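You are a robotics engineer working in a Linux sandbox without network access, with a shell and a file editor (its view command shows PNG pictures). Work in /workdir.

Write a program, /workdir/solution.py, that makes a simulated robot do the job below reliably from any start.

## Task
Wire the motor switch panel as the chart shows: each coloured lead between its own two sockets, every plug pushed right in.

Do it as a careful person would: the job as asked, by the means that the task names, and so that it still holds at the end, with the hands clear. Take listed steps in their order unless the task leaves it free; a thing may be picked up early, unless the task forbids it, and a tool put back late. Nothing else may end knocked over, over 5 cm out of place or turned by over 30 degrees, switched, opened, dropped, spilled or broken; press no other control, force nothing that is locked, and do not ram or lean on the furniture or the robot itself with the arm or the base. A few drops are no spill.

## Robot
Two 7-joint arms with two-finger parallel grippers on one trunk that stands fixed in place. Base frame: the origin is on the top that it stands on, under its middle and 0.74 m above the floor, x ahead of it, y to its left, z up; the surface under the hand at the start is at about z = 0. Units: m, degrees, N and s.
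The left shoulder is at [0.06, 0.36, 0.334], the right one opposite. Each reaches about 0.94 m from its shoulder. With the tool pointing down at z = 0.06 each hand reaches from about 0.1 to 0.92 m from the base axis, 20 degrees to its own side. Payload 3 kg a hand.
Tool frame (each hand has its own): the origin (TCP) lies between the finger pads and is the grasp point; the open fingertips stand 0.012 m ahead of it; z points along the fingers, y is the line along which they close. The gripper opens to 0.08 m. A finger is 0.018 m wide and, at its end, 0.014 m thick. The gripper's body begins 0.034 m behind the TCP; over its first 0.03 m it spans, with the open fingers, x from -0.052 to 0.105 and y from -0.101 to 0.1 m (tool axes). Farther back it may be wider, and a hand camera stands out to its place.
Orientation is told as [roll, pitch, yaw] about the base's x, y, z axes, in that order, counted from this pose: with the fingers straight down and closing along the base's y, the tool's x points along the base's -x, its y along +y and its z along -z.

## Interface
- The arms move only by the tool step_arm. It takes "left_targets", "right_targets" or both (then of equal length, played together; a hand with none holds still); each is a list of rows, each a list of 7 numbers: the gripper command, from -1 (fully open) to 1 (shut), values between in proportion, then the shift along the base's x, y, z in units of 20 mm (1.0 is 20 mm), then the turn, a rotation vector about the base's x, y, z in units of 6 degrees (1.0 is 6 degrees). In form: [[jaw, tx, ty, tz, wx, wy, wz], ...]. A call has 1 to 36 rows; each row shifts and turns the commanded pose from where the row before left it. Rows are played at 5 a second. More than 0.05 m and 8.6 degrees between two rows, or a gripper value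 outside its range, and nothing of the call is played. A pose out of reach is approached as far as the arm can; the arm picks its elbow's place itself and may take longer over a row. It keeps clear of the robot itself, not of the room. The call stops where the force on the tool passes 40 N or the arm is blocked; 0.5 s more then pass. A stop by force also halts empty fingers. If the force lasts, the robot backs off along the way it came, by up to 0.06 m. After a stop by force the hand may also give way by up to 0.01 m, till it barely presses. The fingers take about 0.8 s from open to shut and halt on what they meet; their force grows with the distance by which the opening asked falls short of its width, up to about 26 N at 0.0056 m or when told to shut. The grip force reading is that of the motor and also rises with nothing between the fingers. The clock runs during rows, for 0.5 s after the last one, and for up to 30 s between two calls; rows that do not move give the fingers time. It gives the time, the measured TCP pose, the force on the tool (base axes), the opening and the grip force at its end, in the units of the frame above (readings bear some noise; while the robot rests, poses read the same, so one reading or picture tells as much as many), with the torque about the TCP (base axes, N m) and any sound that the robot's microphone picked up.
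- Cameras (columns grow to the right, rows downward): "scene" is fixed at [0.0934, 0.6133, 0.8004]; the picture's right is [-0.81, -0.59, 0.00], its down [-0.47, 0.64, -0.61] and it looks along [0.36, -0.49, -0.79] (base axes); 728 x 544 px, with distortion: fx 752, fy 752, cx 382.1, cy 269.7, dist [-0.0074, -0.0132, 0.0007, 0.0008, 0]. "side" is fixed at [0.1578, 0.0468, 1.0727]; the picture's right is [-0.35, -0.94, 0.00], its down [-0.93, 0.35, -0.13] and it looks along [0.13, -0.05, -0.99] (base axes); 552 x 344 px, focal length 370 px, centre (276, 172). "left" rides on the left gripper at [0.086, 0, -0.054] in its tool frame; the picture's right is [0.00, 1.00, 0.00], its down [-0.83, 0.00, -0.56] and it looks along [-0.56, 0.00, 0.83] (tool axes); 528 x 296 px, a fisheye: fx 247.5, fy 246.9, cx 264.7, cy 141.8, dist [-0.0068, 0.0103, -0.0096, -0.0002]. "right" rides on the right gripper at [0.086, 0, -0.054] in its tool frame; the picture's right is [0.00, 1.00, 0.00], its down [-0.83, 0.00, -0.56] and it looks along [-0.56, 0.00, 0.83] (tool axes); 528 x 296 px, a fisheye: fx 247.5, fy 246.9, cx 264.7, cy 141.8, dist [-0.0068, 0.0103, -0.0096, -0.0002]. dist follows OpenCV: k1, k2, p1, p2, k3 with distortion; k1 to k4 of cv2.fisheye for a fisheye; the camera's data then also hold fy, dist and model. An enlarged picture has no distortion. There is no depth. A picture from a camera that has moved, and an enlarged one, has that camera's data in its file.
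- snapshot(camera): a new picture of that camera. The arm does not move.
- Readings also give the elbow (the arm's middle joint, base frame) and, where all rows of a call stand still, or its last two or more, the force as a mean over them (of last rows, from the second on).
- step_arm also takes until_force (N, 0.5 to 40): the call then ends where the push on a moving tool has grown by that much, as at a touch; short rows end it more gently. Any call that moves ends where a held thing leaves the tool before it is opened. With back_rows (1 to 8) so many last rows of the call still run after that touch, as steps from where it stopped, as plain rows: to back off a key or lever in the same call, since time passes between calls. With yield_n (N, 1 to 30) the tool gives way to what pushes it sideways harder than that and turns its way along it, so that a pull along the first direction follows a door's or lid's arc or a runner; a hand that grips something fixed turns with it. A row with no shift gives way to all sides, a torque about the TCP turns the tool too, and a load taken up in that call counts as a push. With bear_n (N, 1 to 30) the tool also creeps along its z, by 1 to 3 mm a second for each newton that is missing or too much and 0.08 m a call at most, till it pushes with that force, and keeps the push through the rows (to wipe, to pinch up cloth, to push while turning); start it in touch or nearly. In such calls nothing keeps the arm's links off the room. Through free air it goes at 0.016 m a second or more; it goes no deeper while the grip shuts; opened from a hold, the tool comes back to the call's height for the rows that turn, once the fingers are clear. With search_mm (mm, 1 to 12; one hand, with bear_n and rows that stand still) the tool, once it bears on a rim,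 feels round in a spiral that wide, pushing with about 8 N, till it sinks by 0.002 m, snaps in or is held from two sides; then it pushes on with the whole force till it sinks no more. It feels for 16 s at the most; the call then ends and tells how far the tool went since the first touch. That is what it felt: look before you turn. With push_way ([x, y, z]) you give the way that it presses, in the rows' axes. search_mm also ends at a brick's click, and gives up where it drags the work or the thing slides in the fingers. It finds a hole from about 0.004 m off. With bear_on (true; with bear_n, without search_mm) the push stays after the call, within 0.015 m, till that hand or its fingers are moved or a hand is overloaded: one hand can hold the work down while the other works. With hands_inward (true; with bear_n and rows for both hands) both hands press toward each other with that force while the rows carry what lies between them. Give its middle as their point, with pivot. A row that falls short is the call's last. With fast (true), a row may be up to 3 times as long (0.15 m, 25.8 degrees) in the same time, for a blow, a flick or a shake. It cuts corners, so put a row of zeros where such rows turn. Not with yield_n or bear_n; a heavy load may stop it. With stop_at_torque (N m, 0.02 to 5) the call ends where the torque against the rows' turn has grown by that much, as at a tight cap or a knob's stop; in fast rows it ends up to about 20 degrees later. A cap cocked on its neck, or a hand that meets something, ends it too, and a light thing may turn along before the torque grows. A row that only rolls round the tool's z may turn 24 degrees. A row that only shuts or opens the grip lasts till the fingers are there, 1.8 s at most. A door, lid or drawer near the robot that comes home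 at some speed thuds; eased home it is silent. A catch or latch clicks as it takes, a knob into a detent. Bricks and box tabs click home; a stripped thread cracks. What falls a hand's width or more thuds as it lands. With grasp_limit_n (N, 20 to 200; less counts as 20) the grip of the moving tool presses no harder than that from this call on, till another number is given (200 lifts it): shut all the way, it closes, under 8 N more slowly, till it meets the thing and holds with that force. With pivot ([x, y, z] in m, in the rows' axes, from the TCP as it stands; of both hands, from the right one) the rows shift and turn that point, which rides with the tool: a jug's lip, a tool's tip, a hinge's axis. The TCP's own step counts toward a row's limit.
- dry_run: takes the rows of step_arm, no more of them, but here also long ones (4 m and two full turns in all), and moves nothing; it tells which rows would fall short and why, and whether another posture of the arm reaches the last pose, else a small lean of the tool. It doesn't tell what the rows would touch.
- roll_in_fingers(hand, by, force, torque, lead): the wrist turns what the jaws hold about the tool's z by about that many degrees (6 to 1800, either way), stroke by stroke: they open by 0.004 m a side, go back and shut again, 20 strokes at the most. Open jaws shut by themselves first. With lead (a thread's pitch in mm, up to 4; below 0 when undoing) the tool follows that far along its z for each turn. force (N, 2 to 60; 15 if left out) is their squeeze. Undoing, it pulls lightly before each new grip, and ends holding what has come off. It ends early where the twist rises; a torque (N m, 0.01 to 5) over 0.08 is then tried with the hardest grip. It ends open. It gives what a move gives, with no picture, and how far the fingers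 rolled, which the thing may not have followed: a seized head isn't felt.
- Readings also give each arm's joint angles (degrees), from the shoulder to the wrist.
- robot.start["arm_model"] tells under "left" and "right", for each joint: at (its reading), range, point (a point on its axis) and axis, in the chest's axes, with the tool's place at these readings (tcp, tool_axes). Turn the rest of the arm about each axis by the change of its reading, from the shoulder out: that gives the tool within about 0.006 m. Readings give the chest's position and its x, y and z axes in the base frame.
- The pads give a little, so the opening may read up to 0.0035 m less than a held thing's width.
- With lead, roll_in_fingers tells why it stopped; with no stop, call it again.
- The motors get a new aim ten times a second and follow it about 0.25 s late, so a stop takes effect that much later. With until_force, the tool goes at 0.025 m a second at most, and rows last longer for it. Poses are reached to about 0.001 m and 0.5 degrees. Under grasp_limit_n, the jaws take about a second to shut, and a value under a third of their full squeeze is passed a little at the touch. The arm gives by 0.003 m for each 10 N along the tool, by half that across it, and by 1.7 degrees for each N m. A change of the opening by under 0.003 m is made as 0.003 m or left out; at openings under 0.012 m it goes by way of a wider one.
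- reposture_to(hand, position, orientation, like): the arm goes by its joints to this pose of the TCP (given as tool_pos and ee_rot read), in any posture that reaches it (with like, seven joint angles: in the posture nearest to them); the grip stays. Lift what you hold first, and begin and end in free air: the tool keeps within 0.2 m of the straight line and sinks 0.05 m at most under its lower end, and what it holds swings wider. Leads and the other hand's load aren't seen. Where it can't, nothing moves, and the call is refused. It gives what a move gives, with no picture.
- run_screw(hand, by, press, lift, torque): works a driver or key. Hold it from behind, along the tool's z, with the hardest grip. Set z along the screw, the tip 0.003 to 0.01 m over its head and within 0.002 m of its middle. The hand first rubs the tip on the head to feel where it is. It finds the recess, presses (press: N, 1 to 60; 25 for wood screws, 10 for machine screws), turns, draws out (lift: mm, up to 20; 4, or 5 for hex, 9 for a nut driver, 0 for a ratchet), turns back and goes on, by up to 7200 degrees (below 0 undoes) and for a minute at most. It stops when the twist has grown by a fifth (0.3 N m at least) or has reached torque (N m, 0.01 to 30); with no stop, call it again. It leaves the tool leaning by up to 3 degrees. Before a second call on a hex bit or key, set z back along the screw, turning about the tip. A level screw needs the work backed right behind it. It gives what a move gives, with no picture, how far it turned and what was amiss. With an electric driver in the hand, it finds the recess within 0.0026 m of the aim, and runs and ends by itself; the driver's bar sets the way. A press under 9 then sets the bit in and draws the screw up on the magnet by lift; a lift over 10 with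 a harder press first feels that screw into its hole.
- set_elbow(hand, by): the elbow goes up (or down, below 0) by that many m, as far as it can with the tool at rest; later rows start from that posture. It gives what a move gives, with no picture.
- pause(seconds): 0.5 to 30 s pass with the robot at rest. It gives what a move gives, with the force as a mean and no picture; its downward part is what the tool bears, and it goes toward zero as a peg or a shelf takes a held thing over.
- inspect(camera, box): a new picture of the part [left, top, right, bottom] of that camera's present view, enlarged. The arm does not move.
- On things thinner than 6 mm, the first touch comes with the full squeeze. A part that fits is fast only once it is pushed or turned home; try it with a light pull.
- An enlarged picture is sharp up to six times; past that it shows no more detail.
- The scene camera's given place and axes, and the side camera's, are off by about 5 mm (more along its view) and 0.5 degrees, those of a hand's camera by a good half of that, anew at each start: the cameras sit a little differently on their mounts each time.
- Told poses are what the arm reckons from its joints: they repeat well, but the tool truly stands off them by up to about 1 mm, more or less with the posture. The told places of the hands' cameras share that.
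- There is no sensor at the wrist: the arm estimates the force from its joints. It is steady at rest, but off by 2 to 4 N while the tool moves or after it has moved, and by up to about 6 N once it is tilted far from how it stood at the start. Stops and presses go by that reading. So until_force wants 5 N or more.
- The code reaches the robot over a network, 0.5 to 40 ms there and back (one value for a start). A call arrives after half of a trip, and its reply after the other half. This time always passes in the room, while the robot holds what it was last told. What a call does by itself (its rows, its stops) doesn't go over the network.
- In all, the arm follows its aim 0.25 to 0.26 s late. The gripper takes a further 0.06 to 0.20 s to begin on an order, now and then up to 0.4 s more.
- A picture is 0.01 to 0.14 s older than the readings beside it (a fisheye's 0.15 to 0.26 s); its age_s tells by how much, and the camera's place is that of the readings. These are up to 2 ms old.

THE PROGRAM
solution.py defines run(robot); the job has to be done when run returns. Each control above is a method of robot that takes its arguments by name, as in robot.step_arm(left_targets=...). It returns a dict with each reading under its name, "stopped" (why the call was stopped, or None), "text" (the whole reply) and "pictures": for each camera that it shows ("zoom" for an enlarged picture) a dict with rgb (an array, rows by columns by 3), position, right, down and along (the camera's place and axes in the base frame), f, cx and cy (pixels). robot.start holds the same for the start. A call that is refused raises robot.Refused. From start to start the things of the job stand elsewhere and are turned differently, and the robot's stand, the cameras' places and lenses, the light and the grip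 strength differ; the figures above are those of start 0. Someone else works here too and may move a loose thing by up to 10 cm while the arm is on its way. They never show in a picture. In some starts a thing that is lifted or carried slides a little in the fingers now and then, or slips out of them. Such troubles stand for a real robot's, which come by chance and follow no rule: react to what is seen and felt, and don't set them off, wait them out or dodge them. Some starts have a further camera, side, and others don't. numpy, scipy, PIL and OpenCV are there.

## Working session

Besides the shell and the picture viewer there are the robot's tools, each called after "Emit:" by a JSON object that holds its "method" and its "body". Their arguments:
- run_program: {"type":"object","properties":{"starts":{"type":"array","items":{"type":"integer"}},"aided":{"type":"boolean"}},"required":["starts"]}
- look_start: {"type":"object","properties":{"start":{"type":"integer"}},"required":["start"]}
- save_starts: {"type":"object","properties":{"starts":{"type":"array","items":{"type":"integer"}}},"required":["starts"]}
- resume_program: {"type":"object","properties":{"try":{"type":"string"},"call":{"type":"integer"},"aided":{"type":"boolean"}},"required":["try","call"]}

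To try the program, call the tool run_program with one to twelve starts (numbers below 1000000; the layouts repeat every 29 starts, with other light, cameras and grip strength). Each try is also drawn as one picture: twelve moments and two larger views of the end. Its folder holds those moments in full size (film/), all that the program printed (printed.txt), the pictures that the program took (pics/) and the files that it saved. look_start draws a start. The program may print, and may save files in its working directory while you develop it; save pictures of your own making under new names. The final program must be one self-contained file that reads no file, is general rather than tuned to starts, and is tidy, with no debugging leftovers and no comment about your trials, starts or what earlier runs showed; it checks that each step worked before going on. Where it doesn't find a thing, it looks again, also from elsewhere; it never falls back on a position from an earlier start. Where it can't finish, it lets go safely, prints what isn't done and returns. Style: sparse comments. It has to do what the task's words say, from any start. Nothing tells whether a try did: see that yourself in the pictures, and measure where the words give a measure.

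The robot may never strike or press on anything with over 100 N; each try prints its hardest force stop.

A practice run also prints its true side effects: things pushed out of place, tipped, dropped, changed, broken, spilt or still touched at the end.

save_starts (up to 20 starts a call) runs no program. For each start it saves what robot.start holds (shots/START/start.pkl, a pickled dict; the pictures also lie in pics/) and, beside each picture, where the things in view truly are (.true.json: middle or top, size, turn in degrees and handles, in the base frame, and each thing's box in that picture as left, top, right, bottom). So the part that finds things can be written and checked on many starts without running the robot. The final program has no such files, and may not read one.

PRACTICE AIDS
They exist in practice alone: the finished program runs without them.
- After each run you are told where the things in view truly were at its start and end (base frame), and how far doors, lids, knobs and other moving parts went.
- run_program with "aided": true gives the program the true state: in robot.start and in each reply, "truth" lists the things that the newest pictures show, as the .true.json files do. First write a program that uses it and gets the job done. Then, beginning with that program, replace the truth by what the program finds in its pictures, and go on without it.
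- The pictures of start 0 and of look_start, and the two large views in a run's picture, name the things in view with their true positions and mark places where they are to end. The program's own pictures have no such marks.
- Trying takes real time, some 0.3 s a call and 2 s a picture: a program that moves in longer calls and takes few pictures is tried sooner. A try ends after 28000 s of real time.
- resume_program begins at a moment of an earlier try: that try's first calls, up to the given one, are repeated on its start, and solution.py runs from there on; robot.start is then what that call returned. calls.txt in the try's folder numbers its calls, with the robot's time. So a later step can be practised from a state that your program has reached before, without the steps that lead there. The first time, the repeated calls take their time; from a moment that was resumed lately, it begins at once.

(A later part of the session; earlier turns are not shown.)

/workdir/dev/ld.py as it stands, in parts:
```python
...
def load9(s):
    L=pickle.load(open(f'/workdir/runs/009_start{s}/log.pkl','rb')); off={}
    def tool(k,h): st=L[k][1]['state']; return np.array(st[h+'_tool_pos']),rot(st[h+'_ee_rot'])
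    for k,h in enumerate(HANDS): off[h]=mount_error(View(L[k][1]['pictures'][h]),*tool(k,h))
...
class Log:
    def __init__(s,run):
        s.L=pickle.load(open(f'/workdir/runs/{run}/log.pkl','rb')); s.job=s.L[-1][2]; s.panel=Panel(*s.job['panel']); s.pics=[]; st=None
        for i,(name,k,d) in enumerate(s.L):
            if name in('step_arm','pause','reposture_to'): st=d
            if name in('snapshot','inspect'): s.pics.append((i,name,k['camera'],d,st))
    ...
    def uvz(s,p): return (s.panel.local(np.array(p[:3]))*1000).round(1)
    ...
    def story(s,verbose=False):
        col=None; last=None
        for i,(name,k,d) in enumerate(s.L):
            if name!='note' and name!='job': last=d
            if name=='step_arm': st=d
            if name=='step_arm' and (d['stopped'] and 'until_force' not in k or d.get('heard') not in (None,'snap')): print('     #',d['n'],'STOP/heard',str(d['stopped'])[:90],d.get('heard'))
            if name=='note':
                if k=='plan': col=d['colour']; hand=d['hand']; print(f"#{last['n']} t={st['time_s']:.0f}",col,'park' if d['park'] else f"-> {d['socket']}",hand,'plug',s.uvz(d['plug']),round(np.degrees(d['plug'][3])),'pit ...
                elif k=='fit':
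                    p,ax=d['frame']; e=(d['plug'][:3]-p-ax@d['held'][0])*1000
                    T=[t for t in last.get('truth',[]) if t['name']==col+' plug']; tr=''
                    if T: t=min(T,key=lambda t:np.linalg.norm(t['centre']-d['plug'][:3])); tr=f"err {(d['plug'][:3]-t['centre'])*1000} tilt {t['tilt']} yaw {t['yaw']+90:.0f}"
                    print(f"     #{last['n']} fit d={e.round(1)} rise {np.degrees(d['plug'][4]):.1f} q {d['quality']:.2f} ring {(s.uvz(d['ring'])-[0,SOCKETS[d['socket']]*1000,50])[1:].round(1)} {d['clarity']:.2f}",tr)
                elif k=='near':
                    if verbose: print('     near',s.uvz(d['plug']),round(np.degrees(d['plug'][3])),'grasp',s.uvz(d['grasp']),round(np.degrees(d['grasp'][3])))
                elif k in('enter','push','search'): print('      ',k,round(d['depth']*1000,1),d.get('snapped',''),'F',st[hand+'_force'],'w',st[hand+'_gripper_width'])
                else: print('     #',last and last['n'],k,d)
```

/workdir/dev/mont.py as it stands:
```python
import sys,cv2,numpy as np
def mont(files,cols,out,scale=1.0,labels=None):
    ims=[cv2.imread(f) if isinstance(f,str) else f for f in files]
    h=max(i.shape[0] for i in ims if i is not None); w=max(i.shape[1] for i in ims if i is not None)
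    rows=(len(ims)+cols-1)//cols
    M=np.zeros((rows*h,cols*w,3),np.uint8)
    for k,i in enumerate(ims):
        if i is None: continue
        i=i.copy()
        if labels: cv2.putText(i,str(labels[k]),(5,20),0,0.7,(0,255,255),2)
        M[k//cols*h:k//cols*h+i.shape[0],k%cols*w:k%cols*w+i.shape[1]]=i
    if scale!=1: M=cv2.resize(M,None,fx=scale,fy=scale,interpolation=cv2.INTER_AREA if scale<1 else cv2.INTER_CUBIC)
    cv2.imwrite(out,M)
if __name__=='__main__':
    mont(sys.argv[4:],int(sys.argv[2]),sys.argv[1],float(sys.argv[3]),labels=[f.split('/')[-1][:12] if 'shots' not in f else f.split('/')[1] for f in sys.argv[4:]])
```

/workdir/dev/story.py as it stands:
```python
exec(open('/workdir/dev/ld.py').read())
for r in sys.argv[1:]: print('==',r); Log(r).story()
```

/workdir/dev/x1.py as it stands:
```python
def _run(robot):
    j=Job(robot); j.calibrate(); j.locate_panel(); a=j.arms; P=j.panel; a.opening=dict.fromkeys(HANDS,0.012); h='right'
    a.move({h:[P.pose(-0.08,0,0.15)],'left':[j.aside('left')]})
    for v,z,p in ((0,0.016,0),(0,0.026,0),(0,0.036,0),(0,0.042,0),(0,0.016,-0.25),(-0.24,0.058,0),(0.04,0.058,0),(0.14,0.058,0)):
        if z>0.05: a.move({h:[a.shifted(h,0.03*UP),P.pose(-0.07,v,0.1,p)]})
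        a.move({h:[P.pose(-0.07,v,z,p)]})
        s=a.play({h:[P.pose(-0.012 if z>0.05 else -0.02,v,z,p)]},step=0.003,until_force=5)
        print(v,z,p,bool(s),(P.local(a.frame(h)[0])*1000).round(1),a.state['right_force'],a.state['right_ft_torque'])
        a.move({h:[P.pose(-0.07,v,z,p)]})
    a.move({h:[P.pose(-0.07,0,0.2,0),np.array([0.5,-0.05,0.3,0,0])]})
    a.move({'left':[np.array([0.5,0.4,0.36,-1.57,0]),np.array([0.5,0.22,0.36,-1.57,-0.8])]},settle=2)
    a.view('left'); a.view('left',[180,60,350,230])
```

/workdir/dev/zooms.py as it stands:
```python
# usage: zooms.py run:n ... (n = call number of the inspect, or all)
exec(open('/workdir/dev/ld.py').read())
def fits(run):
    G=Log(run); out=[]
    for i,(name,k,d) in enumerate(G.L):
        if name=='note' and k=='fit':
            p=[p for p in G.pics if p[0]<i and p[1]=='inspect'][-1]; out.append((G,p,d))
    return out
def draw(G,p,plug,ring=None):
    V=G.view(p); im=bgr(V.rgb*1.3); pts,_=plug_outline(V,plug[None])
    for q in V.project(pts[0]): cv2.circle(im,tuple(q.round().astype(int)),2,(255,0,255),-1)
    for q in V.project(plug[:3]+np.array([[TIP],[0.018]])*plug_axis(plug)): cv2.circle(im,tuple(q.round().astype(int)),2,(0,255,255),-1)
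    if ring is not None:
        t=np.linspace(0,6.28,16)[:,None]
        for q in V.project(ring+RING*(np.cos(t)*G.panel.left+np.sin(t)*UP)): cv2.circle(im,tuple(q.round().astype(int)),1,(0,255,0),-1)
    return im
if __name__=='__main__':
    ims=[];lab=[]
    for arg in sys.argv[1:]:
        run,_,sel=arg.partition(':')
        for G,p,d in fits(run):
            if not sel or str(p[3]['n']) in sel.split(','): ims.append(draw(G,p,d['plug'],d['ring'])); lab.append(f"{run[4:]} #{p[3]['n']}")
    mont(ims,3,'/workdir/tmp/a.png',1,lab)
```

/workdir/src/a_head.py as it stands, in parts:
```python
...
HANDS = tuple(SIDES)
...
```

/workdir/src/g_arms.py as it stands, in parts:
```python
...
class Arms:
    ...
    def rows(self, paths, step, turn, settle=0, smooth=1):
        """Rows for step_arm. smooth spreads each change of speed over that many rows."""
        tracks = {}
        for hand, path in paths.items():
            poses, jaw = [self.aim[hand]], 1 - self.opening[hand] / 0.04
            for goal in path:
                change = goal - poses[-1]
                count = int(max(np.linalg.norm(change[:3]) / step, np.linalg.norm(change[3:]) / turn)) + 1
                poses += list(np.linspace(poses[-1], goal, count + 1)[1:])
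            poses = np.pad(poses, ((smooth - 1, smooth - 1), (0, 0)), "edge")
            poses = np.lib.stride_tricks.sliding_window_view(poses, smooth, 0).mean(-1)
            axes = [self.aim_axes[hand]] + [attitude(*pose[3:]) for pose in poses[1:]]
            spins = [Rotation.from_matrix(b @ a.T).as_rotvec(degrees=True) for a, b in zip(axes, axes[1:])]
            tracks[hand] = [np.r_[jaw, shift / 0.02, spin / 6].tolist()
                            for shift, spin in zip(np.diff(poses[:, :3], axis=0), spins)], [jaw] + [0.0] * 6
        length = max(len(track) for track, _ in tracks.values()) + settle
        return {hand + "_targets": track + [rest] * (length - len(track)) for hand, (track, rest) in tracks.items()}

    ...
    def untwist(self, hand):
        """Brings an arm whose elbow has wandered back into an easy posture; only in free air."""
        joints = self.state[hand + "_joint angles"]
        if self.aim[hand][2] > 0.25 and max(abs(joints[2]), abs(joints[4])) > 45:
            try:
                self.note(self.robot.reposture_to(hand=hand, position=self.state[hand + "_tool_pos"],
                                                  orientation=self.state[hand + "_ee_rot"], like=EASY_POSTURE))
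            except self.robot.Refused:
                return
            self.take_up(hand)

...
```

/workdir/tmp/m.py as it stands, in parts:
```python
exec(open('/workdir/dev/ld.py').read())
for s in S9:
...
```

```bash
cd /workdir; python3 dev/story.py 015_start0 015_start7 2>&1 | cut -c1-220
```

```text
== 015_start0
#13 t=12 yellow park left plug [-78.3 247.3   6. ] 0 pitch 0.0 goal [-49. 530.  14.] plug side 1 cost 0.4
#28 t=40 green park right plug [-97.3 190.7   6. ] -12 pitch 0.0 goal [ -49. -470.   14.] plug side -1 cost 0.8
#43 t=68 blue -> 7 right plug [ -84.3 -104.6    6. ] -8 pitch 0.0 goal [-45. -83.  47.] plug side 1 cost 0.5
     #50 fit d=[-0.2  0.2 -0. ] rise 0.2 q 0.94 ring [0.3 0.6] 0.49 err [0.08 0.53 0.13] tilt 90 yaw 0
       enter 9.3  F [-4.2, 0.5, -2.3] w 0.0108
       push 17.2 True F [-25.0, -1.0, 4.4] w 0.0108
#61 t=89 blue -> 1 left plug [-49.3 107.7   6. ] -9 pitch -0.25 goal [-47. 223.  49.] plug side -1 cost 0.9
     #68 fit d=[-0.4  0.1 -0.8] rise 0.9 q 0.83 ring [ 0.4 -0.7] 0.45 err [-0.8   0.7  -0.73] tilt 90 yaw 0
       enter 9.6  F [-3.4, 0.7, -0.3] w 0.0104
       push 16.9 True F [-25.0, 0.9, 6.4] w 0.0104
#79 t=111 yellow -> 6 left plug [-41.3 528.7   6. ] 5 pitch 0.0 goal [-45. -45.  47.] plug side 1 cost 0.1
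     #88 fit d=[-0.9  0.2 -0.2] rise -1.4 q 0.95 ring [ 0.8 -0.2] 0.44 err [ 0.04  1.58 -0.67] tilt 88 yaw -1
       enter 10.9  F [-4.2, -1.8, 0.4] w 0.0104
       push 17.9 True F [-24.2, 2.3, 3.9] w 0.0104
#99 t=141 yellow -> 5 right plug [-48.3  19.7   6. ] 20 pitch -0.13 goal [-46.  19.  48.] plug side -1 cost 3.6
     #106 fit d=[ 1.3  0.2 -0.8] rise -0.2 q 0.90 ring [0.3 0.5] 0.53 err [ 0.81  1.23 -0.79] tilt 87 yaw 1
       enter 10.4  F [-4.1, -0.2, -1.3] w 0.0104
       push 18.4 True F [-22.2, -2.1, 2.0] w 0.0104
#117 t=162 white -> 3 left plug [-41.  411.7   6. ] -21 pitch 0.0 goal [-45. 121.  47.] plug side -1 cost 0.1
     #126 fit d=[-3.9  0.1 -0.3] rise -1.4 q 0.83 ring [ 0.6 -0.3] 0.39 
       enter 9.6  F [-8.6, 1.0, 1.9] w 0.0104
       push 17.8 True F [-29.6, 2.3, 8.9] w 0.0104
#137 t=191 white -> 4 left plug [-59.   46.3   6. ] -34 pitch -0.13 goal [-46.  57.  48.] plug side 1 cost 4.3
     #144 fit d=[-1.2  0.3 -0.1] rise -5.2 q 0.59 ring [ 1.  -0.5] 0.53 
       enter 9.2  F [-0.9, -0.2, -1.3] w 0.0101
       push 14.5 False F [-31.3, 5.6, 5.6] w 0.0104
       push 21.6 True F [-22.9, 3.4, 2.0] w 0.0104
#156 t=212 red -> 0 left plug [ -98.3 -212.     6. ] 17 pitch 0.0 goal [-45. 261.  47.] plug side 1 cost 1.8
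     #165 fit d=[-0.   0.2 -0.2] rise -0.8 q 0.94 ring [ 0.5 -0.1] 0.31 err [-0.16  0.7   0.07] tilt 90 yaw 0
       enter 9.3  F [-3.3, -0.5, 1.3] w 0.0108
       push 17.8 True F [-26.3, -1.1, 7.1] w 0.0108
#176 t=244 red -> 2 right plug [-43.3 333.7   6. ] 24 pitch -0.25 goal [-47. 159.  49.] plug side -1 cost 4.9
     #183 fit d=[ 3.9  0.4 -0.2] rise -4.3 q 0.82 ring [0.5 0.1] 0.48 err [ 2.67  1.31 -0.59] tilt 90 yaw -1
       enter 8.9  F [-6.6, 0.0, -3.4] w 0.0104
       push 13.3 False F [-29.7, -6.8, 1.4] w 0.0104
       push 22.2 True F [-18.4, -4.8, 0.5] w 0.0104
#194 t=268 black -> 10 left plug [ -55.  -329.7    6. ] -13 pitch -0.25 goal [ -47. -223.   49.] plug side 1 cost 2.1
     #203 fit d=[ 2.1  0.2 -0.3] rise -10.4 q 0.72 ring [ 0.5 -0.6] 0.55 err [3.05 0.81 0.65] tilt 93 yaw 1
       enter 4.8  F [-0.5, 1.2, -0.2] w 0.0101
     # 207 STOP/heard stopped in row 5 (left hand): it sank and bears again, or is held from two sides; the comm None
       search 9.0  F [0.9, 1.7, 0.8] w 0.0101
       push 11.9 False F [-27.8, 7.2, -1.2] w 0.0101
       push 19.0 False F [-23.5, 5.7, -2.3] w 0.0104
       push 22.8 False F [-25.4, 7.4, -1.7] w 0.0104
     #213 fit d=[ 4.4  0.  -0.7] rise -19.6 q 0.72 ring [ 0.5 -0.8] 0.52 err [20.08  0.4  -2.22] tilt 98 yaw 3
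       enter 10.6  F [-0.6, 0.4, 0.8] w 0.0104
       push 23.8 False F [-6.2, 1.4, 0.6] w 0.0104
       push 23.9 False F [-12.1, 2.4, 0.2] w 0.0104
       push 26.4 False F [-17.3, 2.5, -4.2] w 0.0104
     # 220 trouble {'text': 'the black plug did not go home'}
#229 t=329 black -> 10 left plug [ -87.  -157.3    6. ] -1 pitch -0.25 goal [ -47. -223.   49.] plug side 1 cost 1.1
     #238 fit d=[ 0.   0.2 -0.1] rise -0.5 q 0.84 ring [ 0.5 -0.3] 0.55 err [ 0.21  0.69 -0.36] tilt 90 yaw 0
       enter 8.8  F [-3.1, -0.2, 0.1] w 0.0108
       push 16.9 True F [-17.4, 4.1, 3.3] w 0.0108
#248 t=359 black -> 8 left plug [ -25.3 -263.3    6. ] 6 pitch -0.32 goal [ -48. -121.   49.] plug side 1 cost 5.4
     #255 fit d=[ 3.9  0.6 -0.1] rise -3.6 q 0.76 ring [ 0.8 -0.3] 0.58 err [-1.94  1.12  0.04] tilt 90 yaw 0
       enter 7.7  F [-5.5, -0.8, 0.2] w 0.0101
       push 12.0 False F [-32.3, 8.3, 4.2] w 0.0101
       push 21.8 True F [-19.6, 5.3, 4.7] w 0.0104
#268 t=382 green -> 11 right plug [ -40.7 -471.3    6. ] -8 pitch -0.25 goal [ -47. -261.   49.] plug side -1 cost 3.5
     #277 fit d=[0.  0.4 0.3] rise -2.8 q 0.69 ring [0. 0.] 0.55 err [0.89 0.29 0.31] tilt 87 yaw 0
       enter 10.2  F [-3.4, -1.4, -1.6] w 0.0108
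       push 17.8 True F [-26.2, -6.2, -1.9] w 0.0104
#288 t=416 green -> 9 right plug [ -47.  -341.7    6. ] -27 pitch -0.25 goal [ -47. -159.   49.] plug side 1 cost 10.4
     # 294 trouble {'text': 'a motion was stopped: out of reach'}
#311 t=434 green -> 11 left plug [ -10. -261.   50.] 0 pitch -0.25 goal [ -47. -261.   49.] seated side -1 cost 10.7
     # 316 STOP/heard None pop
     #320 fit d=[-2.2  0.4 -0.1] rise -1.1 q 0.72 ring [ 0.7 -0.8] 0.54 err [-3.36  1.34 -0.08] tilt 90 yaw 0
       enter 8.0  F [-7.0, 2.0, 1.5] w 0.0104
       push 18.6 True F [-14.4, 6.5, 1.8] w 0.0104
#331 t=465 green -> 9 left plug [ -27.3 -325.3    6. ] -7 pitch -0.32 goal [ -48. -159.   49.] plug side 1 cost 6.8
     #338 fit d=[-1.3  0.4 -0.5] rise 0.1 q 0.66 ring [ 0.7 -0.9] 0.55 err [-1.77  1.24 -0.37] tilt 93 yaw 1
       enter 8.7  F [-1.6, -0.4, -0.5] w 0.0101
       push 15.7 False F [-22.5, 7.6, 4.9] w 0.0101
       push 20.0 True F [-22.4, 5.8, 4.9] w 0.0101
== 015_start7
#13 t=12 red park left plug [-113.   -73.3    6. ] 38 pitch 0.0 goal [-49. 500.  14.] plug side 1 cost 0.7
#28 t=42 yellow park right plug [-74.3 229.7   6. ] 1 pitch 0.0 goal [ -49. -560.   14.] plug side 1 cost 1.1
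#43 t=69 green park left plug [-67.3 136.3   6. ] -15 pitch 0.0 goal [ 71. 560.  14.] plug side 1 cost 7.6
#58 t=96 blue -> 7 right plug [-116.7 -146.7    6. ] 4 pitch 0.0 goal [-45. -83.  47.] plug side 1 cost 1.6
     #65 fit d=[-0.5  0.2 -0.2] rise -1.6 q 0.89 ring [1.4 0. ] 0.40 err [-0.04  1.34 -0.34] tilt 90 yaw 0
       enter 10.7  F [-4.3, 1.0, -4.1] w 0.0104
       push 17.5 True F [-28.2, -0.8, 3.2] w 0.0104
#76 t=118 blue -> 1 left plug [-104.7   85.4    6. ] 2 pitch 0.0 goal [-45. 223.  47.] plug side -1 cost 0.0
     #83 fit d=[ 0.9  0.6 -0.1] rise -0.4 q 0.95 ring [1.1 0. ] 0.24 err [-0.49  0.39 -0.5 ] tilt 90 yaw 0
       enter 2.9  F [0.3, -0.1, -1.1] w 0.01
     # 87 STOP/heard stopped in row 5 (left hand): it sank and bears again, or is held from two sides; the comm None
       search 14.2  F [-1.7, 1.3, -0.7] w 0.01
       push 18.4 True F [-23.3, -2.1, 8.7] w 0.01
#95 t=143 yellow -> 6 right plug [ -40.7 -562.3    6. ] 4 pitch 0.0 goal [-45. -45.  47.] plug side 1 cost 0.1
     #104 fit d=[-0.   0.2 -0.3] rise -4.9 q 0.87 ring [1.6 0.4] 0.42 err [0.51 0.92 0.17] tilt 84 yaw -2
       enter 11.1  F [-2.2, 0.2, -0.9] w 0.0101
       push 18.2 True F [-25.4, -4.6, 4.6] w 0.0101
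#115 t=174 yellow -> 5 left plug [-47.3  37.3   6. ] 22 pitch -0.25 goal [-47.  19.  49.] plug side -1 cost 4.0
     #122 fit d=[ 0.8  0.3 -0.2] rise -1.3 q 0.77 ring [ 1.1 -0.6] 0.50 err [-0.75  1.04 -0.67] tilt 90 yaw 1
       enter 10.0  F [-3.4, -0.7, -0.7] w 0.0098
       push 17.2 True F [-26.5, 3.2, 4.8] w 0.0098
#134 t=195 white -> 3 left plug [ 47.7 397.7   6. ] -28 pitch 0.0 goal [-45. 121.  47.] plug side -1 cost 0.0
     #143 fit d=[-0.9  0.6 -0.3] rise 0.0 q 0.87 ring [1.1 0.1] 0.35 
       enter 9.6  F [-2.8, 1.0, 0.8] w 0.0104
       push 17.3 True F [-22.2, 2.8, 7.0] w 0.0104
#154 t=228 white -> 4 left plug [-45.   50.7   6. ] -23 pitch -0.25 goal [-47.  57.  49.] plug side 1 cost 4.0
     #161 fit d=[-1.1 -0.  -0.4] rise -3.0 q 0.55 ring [ 1.  -0.2] 0.49 
       enter 9.4  F [-5.6, 0.9, -0.1] w 0.0101
       push 15.4 True F [-27.0, 3.7, 5.1] w 0.0101
#172 t=250 black -> 8 right plug [ -63.3 -263.7    6. ] -18 pitch -0.13 goal [ -46. -121.   48.] plug side -1 cost 0.6
     #181 fit d=[-1.9 -0.3 -0.2] rise -0.8 q 0.79 ring [2.1 0.1] 0.50 err [-2.    0.67  1.35] tilt 93 yaw 0
       enter 9.1  F [-1.3, -1.8, -1.2] w 0.01
       push 10.8 False F [-1.6, -1.6, -0.5] w 0.01
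       push 12.5 False F [-1.3, -3.7, -0.4] w 0.0101
       push 15.9 False F [1.2, -1.4, -2.2] w 0.0101
     #190 fit d=[-4.5  0.2  0.1] rise 3.6 q 0.88 ring [ 1.4 -0.1] 0.49 err [ 0.02  0.47 -0.18] tilt 95 yaw -2
       enter 9.2  F [-3.3, 0.0, -2.6] w 0.0101
       push 17.4 True F [-22.2, -2.3, 2.2] w 0.0101
#201 t=289 black -> 10 right plug [ -54.7 -220.     6. ] -33 pitch -0.25 goal [ -47. -223.   49.] plug side 1 cost 5.2
     #208 fit d=[ 4.1  0.7 -0.1] rise -12.2 q 0.69 ring [ 1.2 -0.7] 0.50 err [ 3.48  1.62 -0.06] tilt 90 yaw 1
       enter 4.5  F [0.0, 0.3, -1.9] w 0.0101
     # 212 STOP/heard stopped in row 5 (right hand): it sank and bears again, or is held from two sides; the com None
       search 8.9  F [0.4, -0.5, -2.1] w 0.0101
       push 10.6 False F [0.8, -2.2, 0.3] w 0.01
       push 11.7 False F [2.0, -1.8, -2.8] w 0.0101
       push 12.0 False F [0.9, -1.3, -1.6] w 0.01
     #218 fit d=[ 6.  -1.  -0.1] rise -10.4 q 0.77 ring [ 1.2 -1. ] 0.49 err [10.62  0.47 -1.6 ] tilt 97 yaw 3
       enter 11.0  F [0.5, -2.3, -2.5] w 0.01
       push 14.7 False F [-32.7, -1.2, -6.2] w 0.0101
       push 18.8 False F [-34.5, -3.6, -10.9] w 0.0101
       push 23.2 False F [-35.6, -3.3, -11.9] w 0.0101
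     # 226 trouble {'text': 'the black plug did not go home'}
#236 t=344 black -> 10 left plug [-102.7 -232.     6. ] -37 pitch -0.25 goal [ -47. -223.   49.] plug side 1 cost 1.0
     #243 fit d=[ 4.6 -0.  -0.1] rise -11.1 q 0.71 ring [ 0.9 -0.6] 0.51 err [ 3.86  0.19 -0.4 ] tilt 90 yaw 0
       enter 5.7  F [-0.3, 1.4, -0.3] w 0.0101
       push 9.0 False F [-1.3, 1.3, 0.2] w 0.0099
       push 13.7 False F [-0.9, 0.9, -0.1] w 0.0101
       push 22.5 False F [-25.9, 3.3, -8.9] w 0.0101
     #252 fit d=[ 0.2  0.8 -0.3] rise -5.6 q 0.67 ring [ 1.2 -0.9] 0.34 err [11.21  0.85 -5.22] tilt 135 yaw 17
       enter 11.6  F [-0.7, 0.5, -0.9] w 0.0101
       push 21.6 False F [-10.8, 3.0, -1.6] w 0.0101
       push 22.0 False F [-19.7, 5.6, -2.1] w 0.0101
       push 26.1 False F [-19.8, 4.2, -3.4] w 0.0103
     # 260 trouble {'text': 'the black plug did not go home'}
#269 t=393 black -> 10 left plug [ -96.  -228.7    6. ] -18 pitch -0.25 goal [ -47. -223.   49.] plug side 1 cost 5.0
     #276 fit d=[ 0.3  0.3 -0.6] rise -0.9 q 0.74 ring [ 1. -1.] 0.54 err [-1.06  0.09 -0.14] tilt 90 yaw 0
       enter 8.7  F [-2.5, 1.7, -3.2] w 0.0104
       push 16.2 True F [-22.1, 8.4, 2.6] w 0.0104
#287 t=416 red -> 0 left plug [-41.7 499.4   6. ] 8 pitch 0.0 goal [-45. 261.  47.] plug side 1 cost 1.6
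     #296 fit d=[ 1.7  0.4 -0.3] rise -1.4 q 0.91 ring [0.8 0.2] 0.19 err [ 1.11  0.96 -1.13] tilt 88 yaw 0
       enter 9.6  F [-5.7, -0.7, -2.3] w 0.0104
       push 19.7 True F [-22.8, 0.0, 4.0] w 0.0104
#308 t=447 red -> 2 left plug [-36.7 327.7   6. ] 17 pitch -0.13 goal [-46. 159.  48.] plug side -1 cost 4.8
     # 310 trouble {'text': 'there is no room for the hand at the red lead'}
#314 t=456 red -> 0 left plug [-10. 261.  50.] 0 pitch 0.0 goal [-45. 261.  47.] seated side 1 cost 9.6
     # 319 STOP/heard None pop
     #323 fit d=[ 0.4  0.4 -0.3] rise -0.8 q 0.80 ring [1.1 0.4] 0.25 err [-2.4   0.44  0.88] tilt 90 yaw 0
       enter 9.9  F [-4.2, 1.7, -1.1] w 0.0099
       push 16.8 True F [3.4, 0.5, -0.4] w 0.0098
#333 t=484 red -> 2 left plug [-67.3 354.7   6. ] 39 pitch 0.0 goal [-45. 159.  47.] plug side -1 cost 3.6
     #340 fit d=[5.  0.4 0. ] rise 1.9 q 0.88 ring [0.7 0. ] 0.30 err [-0.4   0.57 -0.7 ] tilt 92 yaw 0
       enter 7.8  F [-5.9, 1.3, -1.5] w 0.0101
       push 18.3 True F [-22.9, 1.2, 3.2] w 0.0101
#351 t=508 green -> 11 left plug [ 53.  630.7   6. ] 15 pitch -0.25 goal [ -47. -261.   49.] plug side -1 cost 2.5
     # 353 trouble {'text': 'the green lead is no longer where it was'}
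#357 t=517 green -> 11 left plug [ 52.6 631.7   6. ] 16 pitch -0.25 goal [ -47. -261.   49.] plug side -1 cost 6.5
     # 359 trouble {'text': 'the green lead is no longer where it was'}
#363 t=524 green -> 9 left plug [ 73.3 556.7   6. ] 3 pitch -0.25 goal [ -47. -159.   49.] plug side 1 cost 7.5
     #372 fit d=[ 1.7  0.3 -0.3] rise -0.7 q 0.68 ring [ 0.8 -0.3] 0.56 err [ 1.39  0.53 -0.81] tilt 89 yaw 0
       enter 11.1  F [-3.0, 1.9, 0.8] w 0.0104
       push 18.8 True F [-19.4, 4.9, 2.7] w 0.0104
#385 t=557 green -> 11 right plug [-258.  -114.7    6. ] 153 pitch -0.25 goal [ -47. -261.   49.] plug side -1 cost 1.0
     #393 fit d=[ 1.2  0.  -0.1] rise -4.1 q 0.74 ring [ 1.3 -0.8] 0.49 err [-1.49  0.64 -0.  ] tilt 90 yaw 1
       enter 7.2  F [6.0, -2.1, -1.6] w 0.0101
       push 9.7 False F [-2.2, -0.4, -1.3] w 0.0101
       push 12.3 False F [-4.4, -1.0, -0.6] w 0.0101
       push 13.2 False F [-3.7, -2.4, -2.0] w 0.0101
     #401 fit d=[ 1.2 -0.1 -0.1] rise -5.5 q 0.69 ring [ 1.4 -0.4] 0.45 err [ 1.91  0.72 -0.09] tilt 90 yaw 0
       enter 5.0  F [-0.8, -1.4, -4.2] w 0.0101
     # 405 STOP/heard stopped in row 5 (right hand): it sank and bears again, or is held from two sides; the com None
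       search 12.5  F [-0.8, -3.2, -2.9] w 0.0101
       push 16.5 False F [-0.8, -2.1, -2.3] w 0.0101
       push 17.3 True F [-0.9, -0.3, -2.8] w 0.0101
```

```bash
cd /workdir; cat > dev/calls.py <<'E'
# usage: calls.py run a b : calls with numbers a..b
exec(open('/workdir/dev/ld.py').read())
G=Log(sys.argv[1]); a,b=int(sys.argv[2]),int(sys.argv[3]); full=len(sys.argv)>4
for name,k,d in G.L:
    if name in('note','job') or not a<=d['n']<=b: continue
    if name=='step_arm':
        for h in HANDS:
            if h+'_targets' in k:
                r=np.array(k[h+'_targets']); o={x:y for x,y in k.items() if 'targets' not in x}
                print('#',d['n'],h,len(r),'rows',(r[:,1:4].sum(0)*20).round(1),o,'->',G.uvz(d[h+'_tool_pos']),d[h+'_ee_rot'],'F',d[h+'_force'],'w',d[h+'_gripper_width'],d.get('heard'),'|',str(d['stopped'])[:160])
                if full: print('      q',d[h+'_joint angles'],'T',d[h+'_ft_torque'])
        if 'reach' in d['text']: print('     TEXT',[l for l in d['text'].split('\n') if 'reach' in l])
    else: print('#',d['n'],name,d['text'][:200].replace('\n',' ') if name in('dry_run',) else '')
E
python3 dev/calls.py 015_start7 181 198 | cut -c1-330; python3 dev/calls.py 015_start7 393 420 | cut -c1-330
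```

```text
# 181 inspect 
# 182 right 3 rows [ 7.9  2.4 10.3] {} -> [ -36.8 -118.6   56.4] [-0.1, -8.1, 0.6] F [-0.9, -1.4, -1.3] w 0.0101 None | None
# 183 right 1 rows [ 0.  -0.2  2.1] {} -> [ -36.5 -118.6   59.2] [-0.1, -8.1, 0.6] F [-0.5, -1.7, -2.0] w 0.0101 None | None
# 184 right 5 rows [15.  0.  0.] {'until_force': 13} -> [ -24.9 -119.8   57.6] [-0.1, -7.8, 0.4] F [-1.3, -1.8, -1.2] w 0.01 None | stopped in row 5 (right hand): the force on the tool changed by as much as was asked; the commanded pose now lies on the row's line, as far along as the tool go
# 185 right 6 rows [16.9  0.   0. ] {'until_force': 36} -> [ -23.1 -119.9   57.6] [-0.4, -7.1, 0.8] F [-1.6, -1.6, -0.5] w 0.01 None | stopped in row 6 (right hand): the force on the tool changed by as much as was asked; the commanded pose now lies on the row's line, as far along as the tool go
# 186 right 6 rows [19.2  0.1  0. ] {'until_force': 36} -> [ -21.2 -120.1   57.9] [-0.6, -6.1, 1.3] F [-1.3, -3.7, -0.4] w 0.0101 None | stopped in row 5 (right hand): the force on the tool changed by as much as was asked; the commanded pose now lies on the row's line, as far along as the tool go
# 187 right 7 rows [22.5  0.1  0. ] {'until_force': 36} -> [ -17.8 -120.2   57.2] [-0.1, -5.6, 1.5] F [1.2, -1.4, -2.2] w 0.0101 None | stopped in row 6 (right hand): the force on the tool changed by as much as was asked; the commanded pose now lies on the row's line, as far along as the tool go
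# 188 right 6 rows [-23.9  -0.1   0. ] {} -> [ -42.7 -119.9   57.6] [0.2, -6.0, 1.5] F [0.0, -0.3, -1.7] w 0.0101 None | None
# 189 right 4 rows [-4.4 -0.8 -9.1] {} -> [ -47.  -120.9   49.1] [0.3, -8.0, 0.1] F [0.4, -0.7, -0.8] w 0.0101 None | None
# 190 inspect 
# 191 right 3 rows [13.   1.5 10.5] {} -> [ -34.  -119.2   58.9] [0.2, -4.4, 0.1] F [0.5, -0.8, -2.4] w 0.0101 None | None
# 192 right 1 rows [ 0.  -0.4 -0.5] {} -> [ -34.2 -119.2   58.7] [0.2, -4.4, 0.2] F [0.6, -0.7, -2.4] w 0.0101 None | None
# 193 right 5 rows [14.9  0.   0. ] {'until_force': 13} -> [ -19.8 -119.8   57.9] [0.1, -4.3, 0.2] F [-3.3, 0.0, -2.6] w 0.0101 None | None
# 194 right 5 rows [15.  0.  0.] {'until_force': 36} -> [ -11.5 -119.9   57.6] [-0.1, -3.7, 0.4] F [-22.2, -2.3, 2.2] w 0.0101 snap | None
# 195 right 3 rows [-9.5 -0.   0. ] {} -> [ -11.8 -119.9   57.4] [0.3, -4.3, 0.1] F [4.8, 0.9, -5.7] w 0.0101 None | None
# 196 right 1 rows [0. 0. 0.] {} -> [ -11.7 -119.8   57.4] [0.2, -4.3, 0.2] F [-2.2, -0.7, -0.8] w 0.0201 None | None
# 197 right 2 rows [ 0.  0. 35.] {} -> [ -13.8 -119.8   93.1] [0.2, -4.4, 0.2] F [0.4, -0.5, -1.3] w 0.0201 None | None
# 198 left 10 rows [  37.4 -331.7  -35. ] {} -> [-70.7 251.2 299.4] [0.0, 24.1, 0.2] F [0.6, 1.2, 0.9] w 0.0201 None | None
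# 198 right 10 rows [ -57.1 -130.3  206.9] {} -> [ -71.1 -250.   300.5] [0.1, 23.5, 0.0] F [-1.1, -1.5, -1.5] w 0.0201 None | None
# 393 inspect 
# 394 right 2 rows [3.7 1.3 8.5] {} -> [ -44.1 -259.6   57.3] [-0.1, -18.4, 0.2] F [0.3, -2.5, -2.8] w 0.0101 None | None
# 395 right 5 rows [15.  0.  0.] {'until_force': 13} -> [ -32.4 -259.8   56.1] [-0.1, -18.2, 0.1] F [6.0, -2.1, -1.6] w 0.0101 None | stopped in row 5 (right hand): the force on the tool changed by as much as was asked; the commanded pose now lies on the row's line, as far along as the tool go
# 396 right 6 rows [18.8  0.1  0. ] {'until_force': 36} -> [ -29.8 -259.9   57.9] [-0.4, -17.3, 0.5] F [-2.2, -0.4, -1.3] w 0.0101 None | stopped in row 6 (right hand): the force on the tool changed by as much as was asked; the commanded pose now lies on the row's line, as far along as the tool go
# 397 right 7 rows [20.3  0.1  0. ] {'until_force': 36} -> [ -27.  -260.3   58.2] [-0.1, -16.5, 0.7] F [-4.4, -1.0, -0.6] w 0.0101 None | stopped in row 6 (right hand): the force on the tool passed its limit at 41 N (the readings are from after the stop); the commanded pose is now the measured one
# 398 right 7 rows [22.7  0.1  0. ] {'until_force': 36} -> [ -26.  -260.4   58.3] [-0.4, -15.6, 1.1] F [-3.7, -2.4, -2.0] w 0.0101 None | stopped in row 5 (right hand): the force on the tool passed its limit at 44 N (the readings are from after the stop); the commanded pose is now the measured one
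# 399 right 6 rows [-21.2  -0.1   0. ] {} -> [ -45.3 -260.5   58.4] [0.3, -15.8, 0.9] F [-0.2, -0.7, -0.6] w 0.0101 None | None
# 400 right 3 rows [-0.1 -0.6 -9.3] {} -> [ -46.2 -260.6   49. ] [0.1, -14.5, -0.1] F [0.4, -1.7, -1.6] w 0.0101 None | None
# 401 inspect 
# 402 right 2 rows [2.3 1.5 8.4] {} -> [ -43.7 -259.3   57.8] [-0.1, -20.0, 0.0] F [-0.3, -1.2, -2.1] w 0.0101 None | None
# 403 right 1 rows [ 0.  -0.  -0.5] {} -> [ -43.6 -259.7   56.6] [-0.1, -20.0, 0.0] F [0.0, -1.0, -1.5] w 0.0101 None | None
# 404 right 5 rows [15.  0.  0.] {'until_force': 13} -> [ -36.  -259.3   56.3] [-0.2, -19.5, 0.1] F [-0.8, -1.4, -4.2] w 0.0101 None | stopped in row 5 (right hand): the force on the tool changed by as much as was asked; the commanded pose now lies on the row's line, as far along as the tool go
# 405 right 5 rows [0. 0. 0.] {'bear_n': 14, 'search_mm': 5, 'push_way': [0.9999956654388003, 0.0029443341541111503, 0.0]} -> [ -28.3 -259.    56.5] [0.4, -18.6, -1.3] F [-0.8, -3.2, -2.9] w 0.0101 None | stopped in row 5 (right hand): it sank and bears again, or is held from two sides; the commanded pose is now the measured one
# 406 right 5 rows [13.5  0.   0. ] {'until_force': 36} -> [ -24.3 -259.3   57.7] [-0.3, -18.0, -0.8] F [-0.8, -2.1, -2.3] w 0.0101 None | stopped in row 5 (right hand): the force on the tool changed by as much as was asked; the commanded pose now lies on the row's line, as far along as the tool go
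# 407 right 5 rows [13.5  0.   0. ] {'until_force': 36} -> [ -23.4 -259.3   57.7] [-0.1, -17.7, -0.6] F [-0.9, -0.3, -2.8] w 0.0101 snap | stopped in row 4 (right hand): the force on the tool changed by as much as was asked; the commanded pose now lies on the row's line, as far along as the tool go
# 408 right 1 rows [-1. -0.  0.] {} -> [ -24.4 -259.5   57.4] [0.1, -18.1, -0.7] F [1.4, -1.4, -1.4] w 0.0101 None | None
# 409 right 1 rows [0. 0. 0.] {} -> [ -24.5 -259.5   57.4] [0.1, -18.1, -0.7] F [-0.1, -1.0, -2.5] w 0.0201 None | None
# 410 right 2 rows [ 0.  0. 35.] {} -> [ -24.6 -259.3   93.1] [0.1, -18.2, -0.7] F [0.2, -0.9, -3.0] w 0.0201 None | None
# 411 left 13 rows [ 137.6 -411.4 -135. ] {} -> [-56.6 432.1 286.2] [0.2, 8.5, -0.2] F [-0.1, 0.4, 0.6] w 0.0204 None | None
# 411 right 13 rows [ 54.1  89.4 107.3] {} -> [ -12.  -237.7  160.7] [0.0, -8.4, -0.7] F [0.2, -1.4, -1.7] w 0.0201 None | None
     TEXT ['right hand out of reach, approached as far as the arm can: row 4 (row 4: joint 5, 6 at its end (1 is at the shoulder); short by 0.006 m and 2.0 degrees)']
# 412 left 1 rows [ 0.   0.  13.8] {} -> [-57.3 432.6 300.4] [-0.1, 8.4, -0.2] F [0.8, 0.9, -0.1] w 0.0204 None | None
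# 413 right 4 rows [  0.    0.  139.3] {} -> [ -12.  -238.   164.5] [0.5, -8.7, -0.8] F [1.2, -1.2, -1.9] w 0.0201 None | None
     TEXT ['right hand out of reach, approached as far as the arm can: row 1 (row 1: joint 5, 6 at its end (1 is at the shoulder); short by 0.032 m and 0.0 degrees)']
# 414 left 9 rows [  87.4 -261.9 -100. ] {} -> [-44.4 394.6 285.2] [0.0, 11.0, -0.2] F [1.3, 0.7, 0.8] w 0.0204 None | None
# 414 right 9 rows [41.8 68.1 35.5] {} -> [ -12.2 -238.1  163.2] [0.5, -8.7, -0.7] F [1.1, -1.3, -2.5] w 0.0201 None | None
     TEXT ['right hand out of reach, approached as far as the arm can: row 1 (row 1: joint 5, 6 at its end (1 is at the shoulder); short by 0.017 m and 6.0 degrees)']
```

```bash
cd /workdir; python3 dev/zooms.py 015_start0:203,213,238,255,183,144 015_start7:181,208,218,243,252,276
```

```text
(no output)
```

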